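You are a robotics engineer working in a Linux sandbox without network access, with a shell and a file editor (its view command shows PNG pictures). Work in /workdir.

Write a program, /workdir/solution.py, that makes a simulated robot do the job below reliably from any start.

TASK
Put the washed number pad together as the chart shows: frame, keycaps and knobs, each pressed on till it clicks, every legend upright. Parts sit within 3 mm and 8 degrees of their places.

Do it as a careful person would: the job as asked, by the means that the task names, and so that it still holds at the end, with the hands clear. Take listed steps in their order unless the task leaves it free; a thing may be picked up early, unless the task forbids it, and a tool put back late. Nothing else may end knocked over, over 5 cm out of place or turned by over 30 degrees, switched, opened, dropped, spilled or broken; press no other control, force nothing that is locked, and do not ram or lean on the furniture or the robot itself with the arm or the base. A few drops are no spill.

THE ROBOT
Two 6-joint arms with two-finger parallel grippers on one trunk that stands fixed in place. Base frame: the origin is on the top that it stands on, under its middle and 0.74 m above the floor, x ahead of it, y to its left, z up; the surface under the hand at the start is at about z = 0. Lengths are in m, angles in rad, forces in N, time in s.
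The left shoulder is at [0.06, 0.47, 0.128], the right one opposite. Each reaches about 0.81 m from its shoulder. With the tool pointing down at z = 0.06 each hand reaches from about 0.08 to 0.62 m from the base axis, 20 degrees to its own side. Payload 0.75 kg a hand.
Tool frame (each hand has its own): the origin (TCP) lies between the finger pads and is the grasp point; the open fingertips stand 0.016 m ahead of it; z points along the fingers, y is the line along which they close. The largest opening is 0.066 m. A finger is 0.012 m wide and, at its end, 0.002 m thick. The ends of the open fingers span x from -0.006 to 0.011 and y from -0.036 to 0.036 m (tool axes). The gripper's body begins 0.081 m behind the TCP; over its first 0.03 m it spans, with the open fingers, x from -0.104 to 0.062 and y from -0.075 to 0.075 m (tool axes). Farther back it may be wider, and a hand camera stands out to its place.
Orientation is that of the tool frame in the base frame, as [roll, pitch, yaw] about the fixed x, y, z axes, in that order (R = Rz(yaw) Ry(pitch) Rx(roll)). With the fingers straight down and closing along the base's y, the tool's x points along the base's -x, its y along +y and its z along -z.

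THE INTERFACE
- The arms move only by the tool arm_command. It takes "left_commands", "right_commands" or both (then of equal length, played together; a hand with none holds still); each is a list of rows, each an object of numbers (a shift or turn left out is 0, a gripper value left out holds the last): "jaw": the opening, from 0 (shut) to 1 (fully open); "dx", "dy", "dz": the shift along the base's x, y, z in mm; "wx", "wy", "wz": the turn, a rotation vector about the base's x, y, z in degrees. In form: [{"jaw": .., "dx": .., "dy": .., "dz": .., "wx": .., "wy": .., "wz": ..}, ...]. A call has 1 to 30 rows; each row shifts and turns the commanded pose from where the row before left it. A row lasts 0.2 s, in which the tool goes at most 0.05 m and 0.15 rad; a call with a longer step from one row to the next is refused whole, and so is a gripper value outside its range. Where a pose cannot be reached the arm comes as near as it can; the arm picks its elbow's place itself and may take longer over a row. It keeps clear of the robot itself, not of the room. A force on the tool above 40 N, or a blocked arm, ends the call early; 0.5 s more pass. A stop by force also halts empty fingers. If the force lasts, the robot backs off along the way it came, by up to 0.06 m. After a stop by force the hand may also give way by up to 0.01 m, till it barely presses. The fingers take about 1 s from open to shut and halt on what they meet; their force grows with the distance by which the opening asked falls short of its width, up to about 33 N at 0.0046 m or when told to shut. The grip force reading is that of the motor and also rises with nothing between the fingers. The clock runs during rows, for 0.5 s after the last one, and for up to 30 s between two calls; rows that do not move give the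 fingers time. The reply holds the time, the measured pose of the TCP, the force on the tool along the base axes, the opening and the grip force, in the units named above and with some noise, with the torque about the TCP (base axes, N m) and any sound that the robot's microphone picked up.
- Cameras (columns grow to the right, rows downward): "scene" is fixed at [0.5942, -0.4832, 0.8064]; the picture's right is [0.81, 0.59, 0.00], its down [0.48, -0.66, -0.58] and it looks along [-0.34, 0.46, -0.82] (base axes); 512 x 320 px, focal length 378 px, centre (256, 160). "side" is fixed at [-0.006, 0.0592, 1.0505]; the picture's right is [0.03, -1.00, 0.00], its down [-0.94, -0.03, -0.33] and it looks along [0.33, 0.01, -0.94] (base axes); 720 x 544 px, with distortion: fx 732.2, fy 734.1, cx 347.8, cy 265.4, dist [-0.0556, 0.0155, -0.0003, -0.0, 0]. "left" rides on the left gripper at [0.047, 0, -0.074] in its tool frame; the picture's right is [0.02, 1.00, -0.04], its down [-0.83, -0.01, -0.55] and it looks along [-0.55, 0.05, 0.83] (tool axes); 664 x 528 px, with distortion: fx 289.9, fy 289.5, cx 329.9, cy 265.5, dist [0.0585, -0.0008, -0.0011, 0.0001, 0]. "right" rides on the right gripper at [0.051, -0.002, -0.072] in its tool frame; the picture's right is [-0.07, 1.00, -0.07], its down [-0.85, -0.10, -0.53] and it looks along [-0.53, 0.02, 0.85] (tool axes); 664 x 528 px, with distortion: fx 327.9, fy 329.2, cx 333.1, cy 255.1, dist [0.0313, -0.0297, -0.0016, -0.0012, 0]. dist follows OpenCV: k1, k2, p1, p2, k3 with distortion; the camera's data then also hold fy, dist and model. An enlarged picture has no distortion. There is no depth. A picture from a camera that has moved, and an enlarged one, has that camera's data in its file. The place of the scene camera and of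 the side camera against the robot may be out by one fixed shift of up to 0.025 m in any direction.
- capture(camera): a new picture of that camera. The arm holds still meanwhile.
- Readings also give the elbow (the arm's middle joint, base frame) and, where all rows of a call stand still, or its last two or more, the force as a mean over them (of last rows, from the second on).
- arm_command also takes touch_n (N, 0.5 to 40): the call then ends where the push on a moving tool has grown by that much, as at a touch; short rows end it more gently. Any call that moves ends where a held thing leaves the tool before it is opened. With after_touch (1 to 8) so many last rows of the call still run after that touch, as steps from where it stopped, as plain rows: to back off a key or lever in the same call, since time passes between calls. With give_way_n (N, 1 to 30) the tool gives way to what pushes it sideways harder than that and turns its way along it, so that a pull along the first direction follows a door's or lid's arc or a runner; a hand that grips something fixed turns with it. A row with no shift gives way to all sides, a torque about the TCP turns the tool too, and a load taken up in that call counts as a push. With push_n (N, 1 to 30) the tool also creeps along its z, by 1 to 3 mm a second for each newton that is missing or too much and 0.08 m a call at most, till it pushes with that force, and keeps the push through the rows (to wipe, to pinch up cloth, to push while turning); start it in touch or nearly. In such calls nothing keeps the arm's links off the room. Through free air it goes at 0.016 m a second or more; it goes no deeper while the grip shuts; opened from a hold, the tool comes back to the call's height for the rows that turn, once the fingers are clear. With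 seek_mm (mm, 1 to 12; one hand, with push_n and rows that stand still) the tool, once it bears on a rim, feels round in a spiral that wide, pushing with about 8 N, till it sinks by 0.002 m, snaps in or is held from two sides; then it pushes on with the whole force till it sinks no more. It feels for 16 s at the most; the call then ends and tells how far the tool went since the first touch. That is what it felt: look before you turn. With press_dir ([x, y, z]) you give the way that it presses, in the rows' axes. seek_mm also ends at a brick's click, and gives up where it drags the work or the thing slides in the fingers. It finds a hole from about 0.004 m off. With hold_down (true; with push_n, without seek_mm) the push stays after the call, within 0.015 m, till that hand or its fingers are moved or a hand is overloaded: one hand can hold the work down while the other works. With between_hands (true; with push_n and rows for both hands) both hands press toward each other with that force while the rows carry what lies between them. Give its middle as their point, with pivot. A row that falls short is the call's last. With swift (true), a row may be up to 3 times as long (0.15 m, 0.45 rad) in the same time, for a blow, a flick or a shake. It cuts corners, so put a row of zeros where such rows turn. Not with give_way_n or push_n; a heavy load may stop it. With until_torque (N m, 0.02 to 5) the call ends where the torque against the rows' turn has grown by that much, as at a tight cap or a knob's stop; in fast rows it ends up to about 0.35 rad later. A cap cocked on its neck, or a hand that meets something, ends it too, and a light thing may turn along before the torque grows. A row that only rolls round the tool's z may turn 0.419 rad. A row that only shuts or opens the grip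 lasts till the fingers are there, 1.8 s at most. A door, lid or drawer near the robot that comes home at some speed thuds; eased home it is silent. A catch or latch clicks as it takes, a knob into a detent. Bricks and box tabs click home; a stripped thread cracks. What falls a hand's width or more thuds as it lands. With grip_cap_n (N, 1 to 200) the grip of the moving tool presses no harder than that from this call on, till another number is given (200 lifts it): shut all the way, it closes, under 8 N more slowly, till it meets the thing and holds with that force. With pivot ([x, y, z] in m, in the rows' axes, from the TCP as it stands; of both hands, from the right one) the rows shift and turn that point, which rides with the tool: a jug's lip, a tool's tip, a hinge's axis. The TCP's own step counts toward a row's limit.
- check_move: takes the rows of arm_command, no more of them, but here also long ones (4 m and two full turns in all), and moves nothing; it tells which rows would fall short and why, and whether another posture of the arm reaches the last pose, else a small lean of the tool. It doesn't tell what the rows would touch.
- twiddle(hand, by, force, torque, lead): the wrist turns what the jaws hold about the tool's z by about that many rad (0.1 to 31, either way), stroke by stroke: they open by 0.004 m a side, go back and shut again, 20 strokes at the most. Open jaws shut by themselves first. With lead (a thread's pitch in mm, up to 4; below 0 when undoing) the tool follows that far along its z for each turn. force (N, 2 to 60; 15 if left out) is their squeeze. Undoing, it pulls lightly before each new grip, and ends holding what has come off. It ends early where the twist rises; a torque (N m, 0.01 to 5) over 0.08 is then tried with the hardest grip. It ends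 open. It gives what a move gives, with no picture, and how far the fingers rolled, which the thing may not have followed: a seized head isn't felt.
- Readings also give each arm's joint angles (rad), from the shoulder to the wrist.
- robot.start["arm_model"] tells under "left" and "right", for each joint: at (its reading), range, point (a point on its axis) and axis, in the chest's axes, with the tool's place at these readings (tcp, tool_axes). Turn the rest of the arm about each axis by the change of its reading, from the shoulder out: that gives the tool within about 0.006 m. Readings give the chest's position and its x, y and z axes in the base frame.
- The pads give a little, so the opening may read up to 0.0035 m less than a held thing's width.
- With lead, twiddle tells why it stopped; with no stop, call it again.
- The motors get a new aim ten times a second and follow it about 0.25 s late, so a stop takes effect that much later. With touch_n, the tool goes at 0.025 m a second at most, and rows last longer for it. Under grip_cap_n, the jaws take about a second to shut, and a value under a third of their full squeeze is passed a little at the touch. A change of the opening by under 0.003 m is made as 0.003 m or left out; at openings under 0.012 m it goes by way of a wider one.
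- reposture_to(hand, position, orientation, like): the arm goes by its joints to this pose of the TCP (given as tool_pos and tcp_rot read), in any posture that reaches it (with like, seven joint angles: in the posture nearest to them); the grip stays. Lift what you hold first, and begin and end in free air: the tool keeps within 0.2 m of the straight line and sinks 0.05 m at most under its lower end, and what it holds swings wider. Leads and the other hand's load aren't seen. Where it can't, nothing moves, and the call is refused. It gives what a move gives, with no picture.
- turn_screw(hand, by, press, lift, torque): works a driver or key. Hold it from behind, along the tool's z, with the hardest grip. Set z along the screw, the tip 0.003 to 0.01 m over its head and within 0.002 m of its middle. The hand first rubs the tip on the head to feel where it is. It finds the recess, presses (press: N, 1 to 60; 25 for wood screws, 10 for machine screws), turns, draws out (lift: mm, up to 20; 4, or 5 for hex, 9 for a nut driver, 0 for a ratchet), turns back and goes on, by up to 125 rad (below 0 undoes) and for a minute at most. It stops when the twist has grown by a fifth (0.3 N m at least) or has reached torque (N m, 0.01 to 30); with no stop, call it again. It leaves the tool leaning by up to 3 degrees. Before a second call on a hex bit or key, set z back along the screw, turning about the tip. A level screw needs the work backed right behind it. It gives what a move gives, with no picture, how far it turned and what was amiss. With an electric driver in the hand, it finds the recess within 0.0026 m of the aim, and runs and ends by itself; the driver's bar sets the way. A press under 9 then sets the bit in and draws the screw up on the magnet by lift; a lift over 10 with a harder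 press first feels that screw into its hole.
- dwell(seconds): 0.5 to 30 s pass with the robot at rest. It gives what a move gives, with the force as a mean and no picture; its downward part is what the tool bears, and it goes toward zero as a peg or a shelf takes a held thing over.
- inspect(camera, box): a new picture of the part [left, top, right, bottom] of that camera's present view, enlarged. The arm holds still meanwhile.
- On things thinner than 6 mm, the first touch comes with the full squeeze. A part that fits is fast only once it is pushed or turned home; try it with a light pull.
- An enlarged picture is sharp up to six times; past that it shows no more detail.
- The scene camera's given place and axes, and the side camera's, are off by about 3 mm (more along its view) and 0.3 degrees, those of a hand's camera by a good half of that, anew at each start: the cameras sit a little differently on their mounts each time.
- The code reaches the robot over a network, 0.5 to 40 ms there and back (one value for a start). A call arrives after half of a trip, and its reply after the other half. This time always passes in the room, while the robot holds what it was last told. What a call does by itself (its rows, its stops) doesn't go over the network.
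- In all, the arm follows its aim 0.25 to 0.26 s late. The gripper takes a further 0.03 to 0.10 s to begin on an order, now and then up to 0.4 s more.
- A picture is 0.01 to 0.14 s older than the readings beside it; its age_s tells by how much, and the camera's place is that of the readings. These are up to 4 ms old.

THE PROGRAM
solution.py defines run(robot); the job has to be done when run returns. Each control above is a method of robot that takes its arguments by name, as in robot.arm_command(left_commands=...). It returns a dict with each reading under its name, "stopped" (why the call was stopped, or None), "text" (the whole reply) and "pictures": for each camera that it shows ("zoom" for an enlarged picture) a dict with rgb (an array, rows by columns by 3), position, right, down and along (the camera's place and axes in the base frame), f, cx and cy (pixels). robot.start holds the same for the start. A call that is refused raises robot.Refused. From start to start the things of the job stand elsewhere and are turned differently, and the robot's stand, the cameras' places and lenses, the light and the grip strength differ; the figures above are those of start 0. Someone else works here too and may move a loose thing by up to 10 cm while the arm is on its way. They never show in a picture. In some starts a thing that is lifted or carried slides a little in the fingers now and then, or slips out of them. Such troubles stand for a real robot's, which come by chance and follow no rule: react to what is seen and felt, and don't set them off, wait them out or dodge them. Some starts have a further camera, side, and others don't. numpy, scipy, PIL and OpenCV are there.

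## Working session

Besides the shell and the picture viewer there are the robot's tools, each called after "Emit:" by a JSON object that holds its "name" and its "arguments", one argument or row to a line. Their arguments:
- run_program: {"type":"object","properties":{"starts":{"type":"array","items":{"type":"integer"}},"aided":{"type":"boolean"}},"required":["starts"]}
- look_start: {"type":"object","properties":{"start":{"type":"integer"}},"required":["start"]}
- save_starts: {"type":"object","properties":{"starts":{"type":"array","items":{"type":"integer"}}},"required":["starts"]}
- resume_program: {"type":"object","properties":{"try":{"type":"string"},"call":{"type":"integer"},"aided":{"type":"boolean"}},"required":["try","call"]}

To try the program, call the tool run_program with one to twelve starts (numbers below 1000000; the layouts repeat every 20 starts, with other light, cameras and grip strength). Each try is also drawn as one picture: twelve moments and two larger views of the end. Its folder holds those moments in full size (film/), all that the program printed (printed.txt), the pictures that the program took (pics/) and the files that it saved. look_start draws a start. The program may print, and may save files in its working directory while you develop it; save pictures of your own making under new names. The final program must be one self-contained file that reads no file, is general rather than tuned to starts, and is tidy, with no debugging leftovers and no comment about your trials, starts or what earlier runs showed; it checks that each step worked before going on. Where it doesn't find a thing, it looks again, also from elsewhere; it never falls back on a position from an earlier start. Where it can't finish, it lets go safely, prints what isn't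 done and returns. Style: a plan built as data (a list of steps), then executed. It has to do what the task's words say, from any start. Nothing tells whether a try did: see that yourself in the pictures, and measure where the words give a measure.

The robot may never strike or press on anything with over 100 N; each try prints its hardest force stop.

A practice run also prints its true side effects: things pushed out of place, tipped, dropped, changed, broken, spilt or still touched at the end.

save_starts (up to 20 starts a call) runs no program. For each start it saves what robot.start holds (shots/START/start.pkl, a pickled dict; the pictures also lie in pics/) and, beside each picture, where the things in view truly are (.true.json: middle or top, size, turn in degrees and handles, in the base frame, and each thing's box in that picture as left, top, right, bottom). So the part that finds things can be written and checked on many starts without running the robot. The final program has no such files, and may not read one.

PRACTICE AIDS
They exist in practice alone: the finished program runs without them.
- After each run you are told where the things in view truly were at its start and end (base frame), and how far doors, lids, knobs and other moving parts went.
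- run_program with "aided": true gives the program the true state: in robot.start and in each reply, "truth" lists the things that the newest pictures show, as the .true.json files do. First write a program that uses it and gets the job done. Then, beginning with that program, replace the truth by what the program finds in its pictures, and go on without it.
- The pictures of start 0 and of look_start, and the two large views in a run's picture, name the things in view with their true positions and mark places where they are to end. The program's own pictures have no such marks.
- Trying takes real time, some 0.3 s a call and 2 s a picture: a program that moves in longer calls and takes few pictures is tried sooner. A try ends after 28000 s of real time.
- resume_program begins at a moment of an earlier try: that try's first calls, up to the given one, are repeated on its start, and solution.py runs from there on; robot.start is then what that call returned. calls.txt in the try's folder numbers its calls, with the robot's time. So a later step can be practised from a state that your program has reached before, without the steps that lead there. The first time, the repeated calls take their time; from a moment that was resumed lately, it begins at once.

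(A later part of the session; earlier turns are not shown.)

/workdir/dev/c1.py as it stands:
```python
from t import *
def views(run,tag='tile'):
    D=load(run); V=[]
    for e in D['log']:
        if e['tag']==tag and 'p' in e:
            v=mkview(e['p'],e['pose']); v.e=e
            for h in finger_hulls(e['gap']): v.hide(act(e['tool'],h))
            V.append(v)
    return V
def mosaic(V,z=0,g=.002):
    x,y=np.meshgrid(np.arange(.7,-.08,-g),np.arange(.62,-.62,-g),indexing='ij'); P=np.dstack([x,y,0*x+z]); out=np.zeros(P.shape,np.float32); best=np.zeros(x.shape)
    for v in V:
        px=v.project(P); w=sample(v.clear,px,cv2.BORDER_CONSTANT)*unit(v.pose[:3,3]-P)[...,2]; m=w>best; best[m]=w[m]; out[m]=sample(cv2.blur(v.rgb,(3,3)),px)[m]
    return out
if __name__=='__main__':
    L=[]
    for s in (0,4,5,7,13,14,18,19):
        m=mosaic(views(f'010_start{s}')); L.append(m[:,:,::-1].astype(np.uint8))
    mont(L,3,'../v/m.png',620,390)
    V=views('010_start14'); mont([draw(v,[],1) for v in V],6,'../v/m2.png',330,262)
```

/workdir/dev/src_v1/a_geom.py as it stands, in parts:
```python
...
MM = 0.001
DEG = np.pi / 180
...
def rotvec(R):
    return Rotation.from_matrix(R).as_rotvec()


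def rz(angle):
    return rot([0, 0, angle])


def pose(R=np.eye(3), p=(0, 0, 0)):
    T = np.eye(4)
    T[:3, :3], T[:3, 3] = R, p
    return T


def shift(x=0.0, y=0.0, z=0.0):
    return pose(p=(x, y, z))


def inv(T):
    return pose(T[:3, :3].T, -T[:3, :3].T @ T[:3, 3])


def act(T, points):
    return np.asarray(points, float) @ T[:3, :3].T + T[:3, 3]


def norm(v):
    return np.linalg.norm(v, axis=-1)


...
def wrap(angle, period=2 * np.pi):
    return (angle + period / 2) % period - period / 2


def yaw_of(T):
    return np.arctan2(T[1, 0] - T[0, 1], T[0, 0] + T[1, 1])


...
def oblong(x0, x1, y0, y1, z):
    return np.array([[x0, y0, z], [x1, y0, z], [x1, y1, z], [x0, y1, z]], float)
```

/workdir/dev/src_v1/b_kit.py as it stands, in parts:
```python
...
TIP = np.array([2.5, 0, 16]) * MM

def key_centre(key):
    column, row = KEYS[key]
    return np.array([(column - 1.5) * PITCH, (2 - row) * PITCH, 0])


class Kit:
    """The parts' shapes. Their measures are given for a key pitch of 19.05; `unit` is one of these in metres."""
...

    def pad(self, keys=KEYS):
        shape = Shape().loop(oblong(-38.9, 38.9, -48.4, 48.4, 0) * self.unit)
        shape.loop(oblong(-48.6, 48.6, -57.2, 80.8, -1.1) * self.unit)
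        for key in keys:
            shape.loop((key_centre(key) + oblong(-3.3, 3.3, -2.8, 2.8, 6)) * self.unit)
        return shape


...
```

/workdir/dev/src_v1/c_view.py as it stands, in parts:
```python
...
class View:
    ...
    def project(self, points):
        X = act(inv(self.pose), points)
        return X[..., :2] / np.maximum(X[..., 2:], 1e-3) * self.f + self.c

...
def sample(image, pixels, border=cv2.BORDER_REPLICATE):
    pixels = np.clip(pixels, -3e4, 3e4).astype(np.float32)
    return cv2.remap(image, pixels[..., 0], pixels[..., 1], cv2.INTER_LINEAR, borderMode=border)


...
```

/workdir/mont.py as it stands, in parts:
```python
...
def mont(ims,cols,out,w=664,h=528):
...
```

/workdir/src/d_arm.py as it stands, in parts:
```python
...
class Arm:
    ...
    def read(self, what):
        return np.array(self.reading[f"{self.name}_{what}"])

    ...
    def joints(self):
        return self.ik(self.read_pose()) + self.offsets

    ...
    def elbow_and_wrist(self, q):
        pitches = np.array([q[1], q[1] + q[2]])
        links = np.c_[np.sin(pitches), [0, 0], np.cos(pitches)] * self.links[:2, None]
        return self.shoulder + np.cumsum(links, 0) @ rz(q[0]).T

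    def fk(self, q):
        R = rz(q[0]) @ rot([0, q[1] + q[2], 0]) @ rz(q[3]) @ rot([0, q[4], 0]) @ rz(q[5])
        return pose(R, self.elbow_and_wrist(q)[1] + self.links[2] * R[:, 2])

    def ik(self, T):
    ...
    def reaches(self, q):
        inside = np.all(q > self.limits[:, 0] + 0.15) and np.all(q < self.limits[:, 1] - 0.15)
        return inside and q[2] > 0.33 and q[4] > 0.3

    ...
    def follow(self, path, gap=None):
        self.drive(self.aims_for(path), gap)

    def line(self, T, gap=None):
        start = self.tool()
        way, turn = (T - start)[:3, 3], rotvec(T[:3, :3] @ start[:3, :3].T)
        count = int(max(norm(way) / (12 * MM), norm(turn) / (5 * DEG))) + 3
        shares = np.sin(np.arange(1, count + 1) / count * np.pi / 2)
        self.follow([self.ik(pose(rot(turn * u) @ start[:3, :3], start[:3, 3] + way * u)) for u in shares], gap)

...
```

View /workdir/v/m.png

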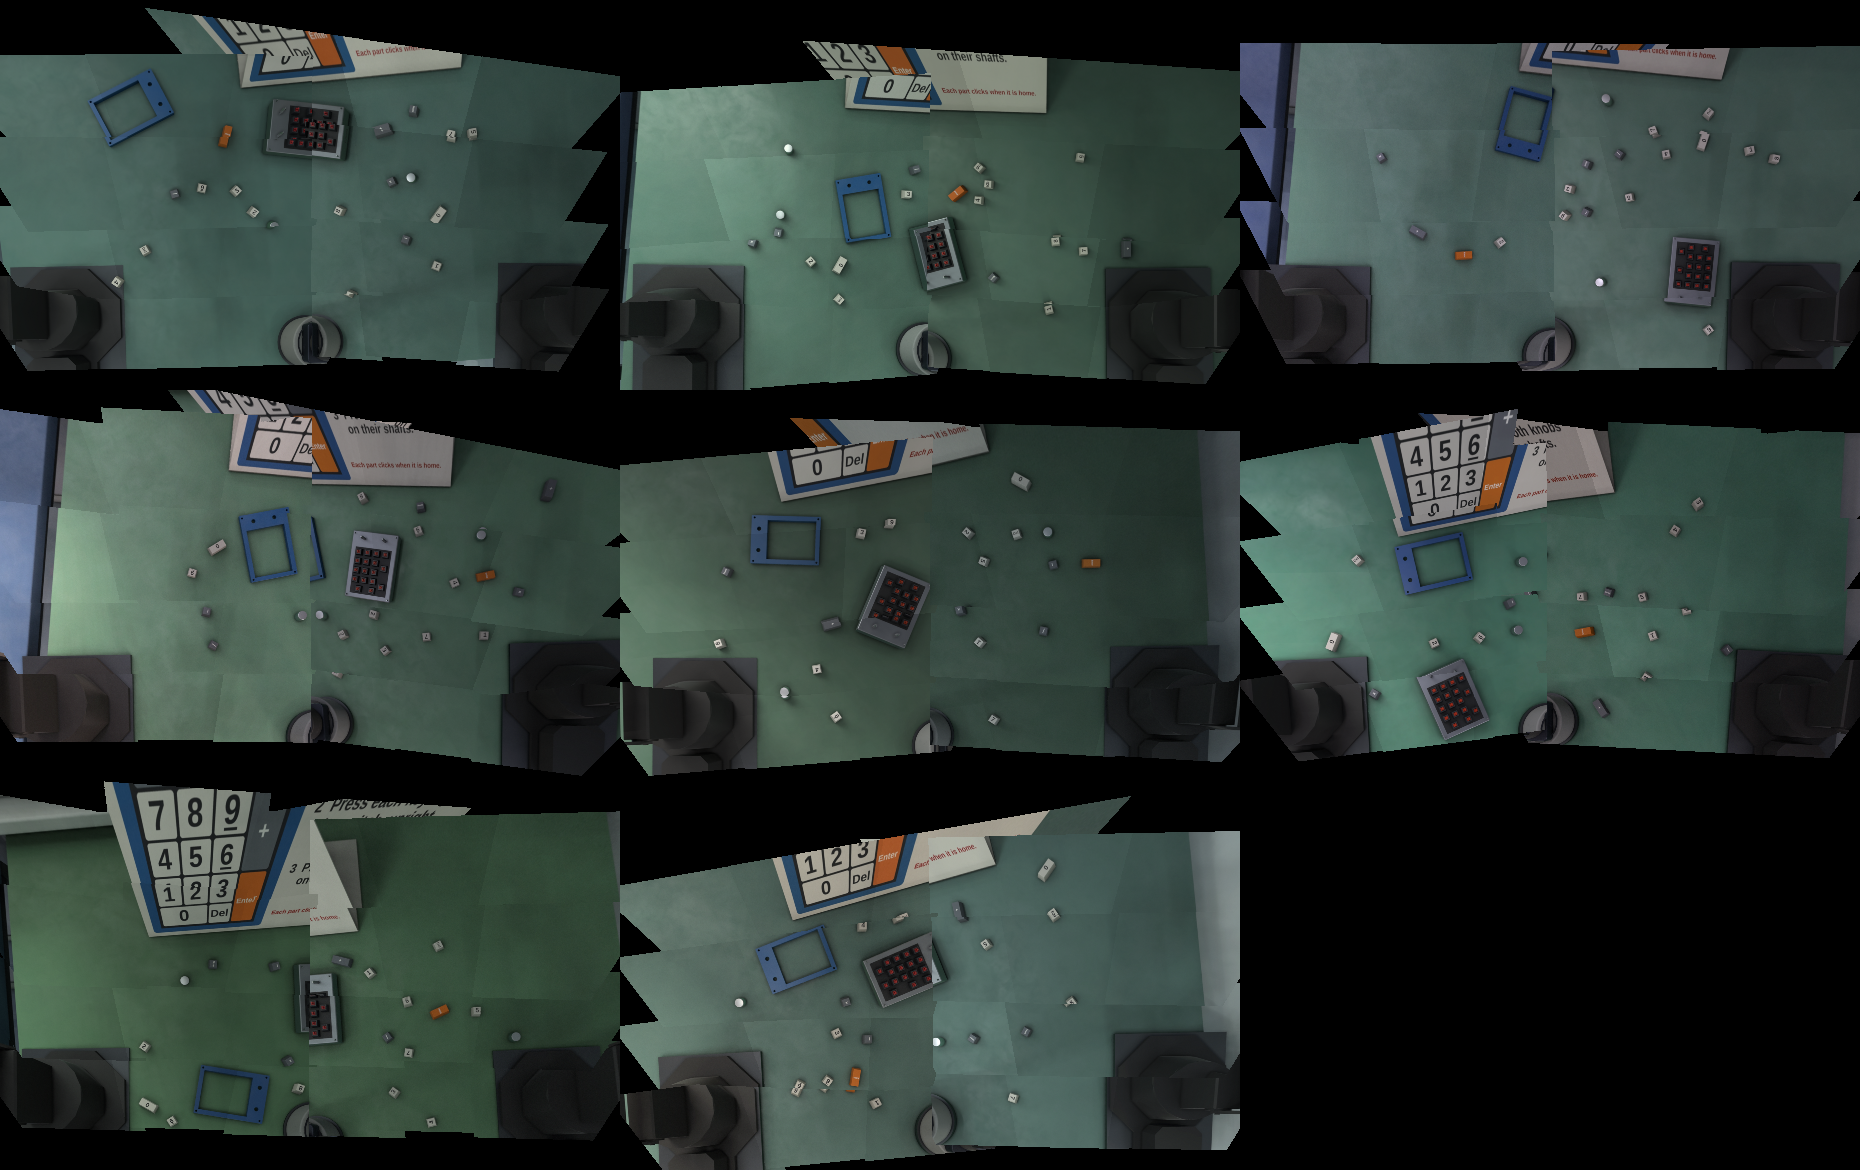

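View /workdir/v/m2.png

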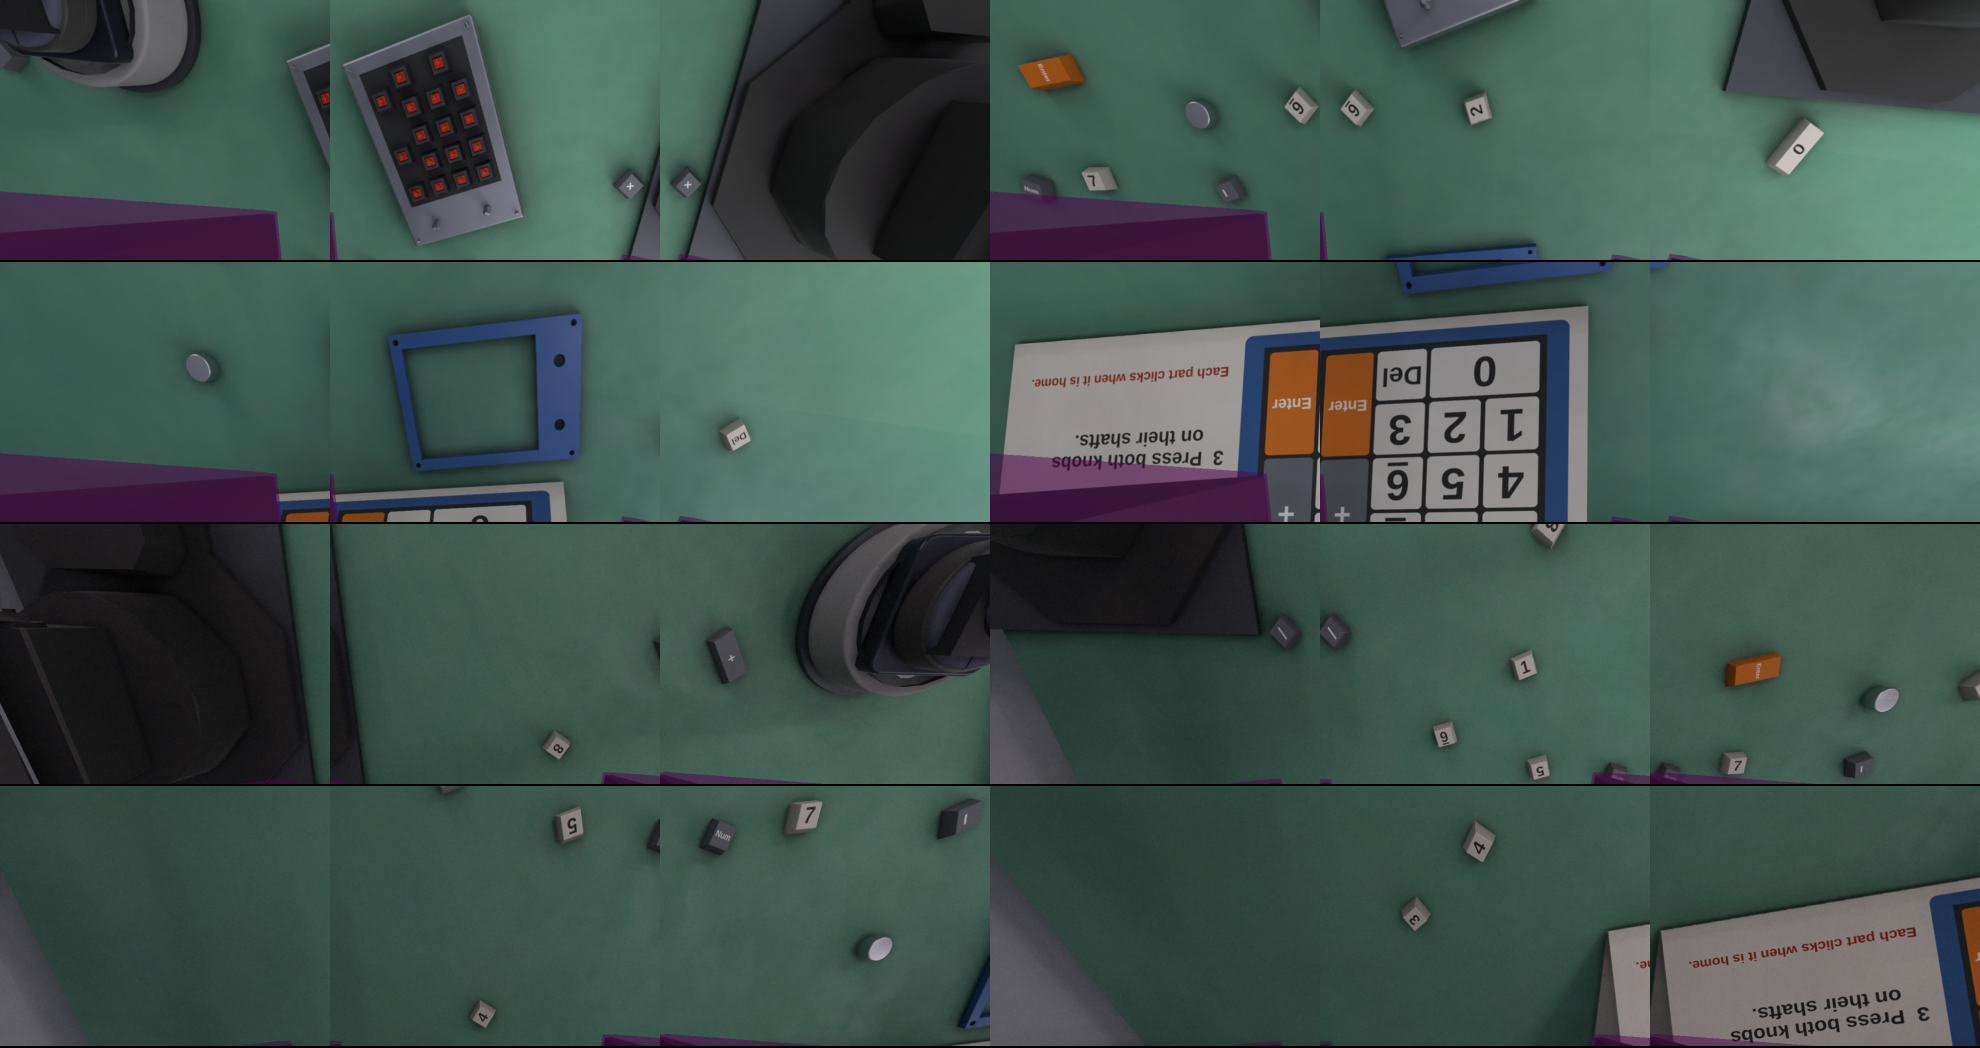

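```bash
cd /workdir && cat > src/e_room.py <<'E'
# ---------------------------------------------------------------- keeping clear

class Room:
    """What stands in the arms' way: the chart, the camera pole, the arms' own bases, and the pad."""

    POLE = np.array([0.02, 0.0])
    CHART_SLOPE = 60 * DEG

    def __init__(self):
        self.table = 0.0
        self.chart, self.chart_width = None, 0.0
        self.pad = None

    def from_chart(self, points):
        if self.chart is None:
            return np.ones(points.shape[:-1])
        x, y, z = np.moveaxis(act(inv(self.chart), points), -1, 0)
        sides = np.array([z * np.cos(self.CHART_SLOPE) - x * np.sin(self.CHART_SLOPE),
                          abs(y) - self.chart_width / 2, z - 0.63 * self.chart_width])
        return sides.max(0)

    def from_robot(self, arm, points):
        def from_post(middle, radius, height):
            return np.maximum(norm(points[..., :2] - middle) - radius, points[..., 2] - height)

        leaning = self.POLE - np.maximum(points[..., 2:] - 0.1, 0) * [0.2, 0]
        return np.min([from_post(self.POLE, 0.045, 0.11), from_post(leaning, 0.03, 1),
                       from_post(arm.shoulder[:2], 0.075, 0.17)], 0)

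    def from_pad(self, points):
        if self.pad is None:
            return np.ones(points.shape[:-1])
        return (abs(act(inv(self.pad), points) - [0, 0.012, -0.03]) - [0.05, 0.07, 0.05]).max(-1)

    def clearances(self, arm, q, load=()):
        """How far hand, forearm and load (points in the tool frame) are from the chart, the robot and the pad."""
        points = act(arm.fk(q), np.vstack([HAND, *load]))
        forearm = np.linspace(*arm.elbow_and_wrist(q), 6)
        return np.array([min(self.from_chart(points).min(), self.from_chart(forearm).min() - 0.04),
                         self.from_robot(arm, points).min(), self.from_pad(points).min()])

    def routes(self, arm, start, goal, load=()):
        """Yields free paths between two postures: round the shoulder, with ever larger detours."""
        def polar(q):
            x, y, z = act(arm.fk(q), TIP) - arm.shoulder
            return np.array([q[0] + wrap(np.arctan2(y, x) - q[0]), np.hypot(x, y), z])

        def along(u, detour):
            heading, radius, z = a + (b - a) * u + np.r_[0, detour] * np.sin(np.pi * min(2 * u, 2 - 2 * u, 0.5))
            R = arm.fk(start + (goal - start) * u)[:3, :3]
            return pose(R, arm.shoulder + rz(heading) @ [radius, 0, z]) @ shift(*-TIP)

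        a, b = polar(start), polar(goal)
        ends = np.minimum(self.clearances(arm, start, load), self.clearances(arm, goal, load))
        wanted = np.minimum(ends - 2 * MM, [0.03, 0.025, 0.008])
        detours = [(out, up) for out in (0, -0.03, -0.07, -0.12, -0.2, 0.04, 0.1) for up in (0, 0.02, 0.05, 0.1, 0.2)]
        for detour in sorted(detours, key=lambda d: abs(d[0]) + 2 * d[1]):
            shares = np.linspace(0, 1, 33)
            poses = [along(u, detour) for u in shares]
            postures = [arm.ik(T) for T in poses[1:-1]]
            if all(arm.reaches(q, 0.5) and np.all(self.clearances(arm, q, load) > wanted) for q in postures):
                rows = np.cumsum([0] + [max(norm((B - A)[:3, 3]) / 0.036, norm(rotvec(B[:3, :3] @ A[:3, :3].T)) / 0.13)
                                        for A, B in zip(poses, poses[1:])])
                count = int(rows[-1]) + 1
                stops = np.r_[np.arange(1, count), count - np.array([0.4, 0.1, 0])] * rows[-1] / count
                yield [arm.ik(along(u, detour)) for u in np.interp(stops, rows, shares)]

    def route(self, arm, T, load=(), then=()):
        """The first free path to T that the robot itself accepts, also with the poses that are to follow."""
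        for _, path in zip(range(4), self.routes(arm, arm.joints(), arm.ik(T), load)):
            if arm.accepts(path + [arm.ik(after) for after in then]):
                return path
        return None


E
cat > src/f_survey.py <<'E'
# ---------------------------------------------------------------- finding things from above

def tint(rgb):
    """How red and how blue each pixel is against its green."""
    logs = np.log(rgb + 6)
    return logs[..., ::2] - logs[..., 1:2]


def disc(radius):
    return cv2.getStructuringElement(cv2.MORPH_ELLIPSE, (2 * int(radius) + 1,) * 2)


class Mosaic:
    """Views laid together on a level plane. `red` and `blue` are tints against the table's."""

    GRAIN = 2 * MM

    def __init__(self, views, z):
        x, y = np.meshgrid(np.arange(-0.1, 0.72, self.GRAIN), np.arange(-0.62, 0.62, self.GRAIN), indexing="ij")
        self.points = np.dstack([x, y, np.full_like(x, z)])
        layers, steepest = np.zeros((*x.shape, 3), np.float32), np.zeros(x.shape)
        for view in views:
            px = view.project(self.points)
            steep = sample(view.clear, px, cv2.BORDER_CONSTANT) / norm(view.pose[:3, 3] - self.points)
            better = steep > steepest
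            rgb = cv2.blur(view.rgb, (3, 3))
            layers[better] = sample(np.dstack([tint(rgb) - view.table_tint, rgb[..., 0]]), px)[better]
            steepest[better] = steep[better]
        self.red, self.blue, self.glow = np.moveaxis(layers, -1, 0)
        self.bare = (steepest > 0) & (self.red < 0.16) & (self.blue < 0.25)
        self.covered = (steepest > 0) & ~self.bare

    def peak(self, score):
        at = np.unravel_index(score.argmax(), score.shape)
        return score[at], self.points[at]

    def switches(self):
        """The middle of the field of small red spots on a dark ground, or None."""
        spots = (self.red > 0.7) & (cv2.morphologyEx(self.glow, cv2.MORPH_TOPHAT, disc(3)) > 0.3 * self.glow)
        score, middle = self.peak(cv2.GaussianBlur(spots.astype(np.float32), (0, 0), 0.03 / self.GRAIN))
        return middle if score > 0.012 else None

    def chart(self):
        """The pose of the middle of the chart's lower edge, and its width, or None."""
        row, column = np.indices(self.bare.shape, np.float32)
        best = (0.25, None)
        for slope in np.tan(np.arange(-30, 30.1, 0.5) * DEG):
            skewed = np.dstack([column, row - slope * self.points[..., 1] / self.GRAIN])
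            bare, covered = (sample(mask.astype(np.float32), skewed, cv2.BORDER_CONSTANT) for mask in (self.bare, self.covered))
            edge = np.mean([np.roll(bare, n, 0) * np.roll(covered, -n, 0) for n in (1, 2, 4, 7, 10, 13)], 0)
            score, middle = self.peak(cv2.blur(edge, (200, 1)) * (self.points[..., 0] > 0.25))
            if score > best[0]:
                best = (score, slope, middle, np.roll(covered, -5, 0)[self.points[:, 0, 0] == middle[0]])
        if best[1] is None:
            return None
        _, slope, middle, behind = best
        _, labels = cv2.connectedComponents(cv2.morphologyEx((behind > 0.5).astype(np.uint8), cv2.MORPH_CLOSE, np.ones((1, 5))))
        y = self.points[0, :, 1]
        ends = y[np.isin(labels[0], labels[0, abs(y - middle[1]) < 0.18]) & (labels[0] > 0)][[0, -1]]
        ends = np.clip(ends, middle[1] + np.array([-0.26, 0.2]), middle[1] + np.array([-0.2, 0.26]))
        centre = [middle[0] - slope * ends.mean(), ends.mean(), middle[2]]
        return pose(rz(np.arctan(slope)), centre), np.ptp(ends) * np.hypot(1, slope)

    def frame(self, kit, allowed):
        """The rough pose of the blue frame, or None."""
        blue = ((self.blue - np.maximum(self.red, 0) > 0.3) & allowed).astype(np.float32)
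        found = []
        for yaw in np.arange(0, 360, 6) * DEG:
            stencil = np.zeros((121, 121), np.float32)
            outer, window = kit.frame_outline()
            for loop, value in ((outer * 1.15, -0.4), (outer, 1), (window, -0.4)):
                cv2.fillConvexPoly(stencil, np.round((loop @ rz(yaw).T)[:, 1::-1] / self.GRAIN + 60).astype(np.int32), value)
            score, middle = self.peak(cv2.filter2D(blue, -1, stencil / (stencil > 0).sum(), borderType=cv2.BORDER_CONSTANT))
            found.append((score, pose(rz(yaw), middle)))
        score, T = max(found, key=lambda item: item[0])
        return T if score > 0.35 else None


E
python3 - <<'E'
s=open('src/b_kit.py').read()
s=s.replace('''    def pad(self''','''    def frame_outline(self, z=0.0):
        return oblong(-48.6, 48.6, -57.2, 80.8, z) * self.unit, oblong(-39.5, 39.5, -49, 49, z)[::-1] * self.unit

    def pad(self''')
s=s.replace('''

def key_centre''','''HAND = np.vstack([np.linspace(a, b, 4) * [1, side, 1] * MM for side in (1, -1) for a, b in (
    ((-6, 18, 16), (-25, 60, -66)), ((11, 18, 16), (28, 60, -66)), ((-28, 77, -69), (30, 77, -69)),
    ((-28, 77, -81), (-104, 32, -81)), ((30, 77, -69), (66, 22, -62)), ((-104, 0, -81), (-104, 32, -125)),
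    ((-28, 77, -110), (-45, 45, -200)), ((62, 45, -110), (45, 45, -200)))])


def key_centre''',1)
open('src/b_kit.py','w').write(s)
E
cd dev; cat > c2.py <<'E'
from c1 import *
L=[]
for s in (0,4,5,7,13,14,18,19):
    V=views(f'010_start{s}')
    for h in ('left','right'):
        W=[v for v in V if v.e['arm']==h]; tt=np.median(np.concatenate([tint(v.rgb[::8,::8])[v.clear[::8,::8]>0] for v in W]),0)
        for v in W: v.table_tint=tt
    t0=time.time(); M=Mosaic(V,0.0); t1=time.time(); ch=M.chart(); t2=time.time(); R=Room(); R.chart,R.chart_width=ch; F=M.frame(Kit(.00097),R.from_chart(M.points)>0); t3=time.time(); sw=M.switches()
    print(s,tt,ch[0][:3,3],yaw_of(ch[0])/DEG,ch[1],'|',sw,F[:3,3],yaw_of(F)/DEG,np.diff([t0,t1,t2,t3]))
    im=np.clip(np.dstack([M.blue*250,M.bare*70,M.red*250]),0,255).astype(np.uint8); P=lambda p:(int((p[1]+.62)/.002),int((p[0]+.1)/.002))
    cv2.line(im,P(act(ch[0],[0,-ch[1]/2,0])),P(act(ch[0],[0,ch[1]/2,0])),(0,255,255),1); cv2.circle(im,P(sw),4,(255,255,255),-1); cv2.line(im,P(F[:3,3]),P(act(F,[0,.06,0])),(255,255,255),2); L.append(im[::-1,::-1])
mont(L,3,'../v/m.png',620,410)
E
python3 c2.py
```

```text
0 [-0.276 -0.069] [ 0.547 -0.101  0.   ] 5.0 0.40353557469242585 | [0.446 0.004 0.   ] [0.48  0.368 0.   ] -149.99999999999997 [0.536 0.651 0.685]
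4 [-0.273 -0.137] [ 0.479 -0.031  0.   ] -1.0 0.4020612358736513 | [ 0.2   -0.014  0.   ] [0.274 0.132 0.   ] -78.0 [0.49  0.657 0.636]
5 [-0.195 -0.038] [ 0.56  -0.144  0.   ] -5.5 0.4098870386176604 | [ 0.164 -0.292  0.   ] [0.464 0.052 0.   ] 78.0 [0.497 0.61  0.666]
7 [-0.242 -0.114] [ 0.519 -0.058  0.   ] -5.0 0.44569600786924646 | [ 0.344 -0.116  0.   ] [0.38  0.082 0.   ] -78.0 [0.485 0.635 0.66 ]
13 [-0.262 -0.102] [0.515 0.102 0.   ] 11.500000000000002 0.4081946277237447 | [0.276 0.062 0.   ] [0.4   0.278 0.   ] 0.0 [0.495 0.77  0.65 ]
14 [-0.325 -0.105] [0.452 0.086 0.   ] 12.0 0.4375617746022329 | [0.08  0.194 0.   ] [0.356 0.222 0.   ] 12.0 [0.489 0.586 0.659]
18 [-0.308 -0.238] [0.596 0.566 0.   ] 5.0 0.46175712526993984 | [ 0.226 -0.012  0.   ] [0.074 0.17  0.   ] 168.0 [0.501 0.607 0.637]
19 [-0.24  -0.049] [0.475 0.075 0.   ] 15.5 0.4213233388879861 | [0.318 0.054 0.   ] [0.346 0.252 0.   ] 18.0 [0.473 0.556 0.654]
```

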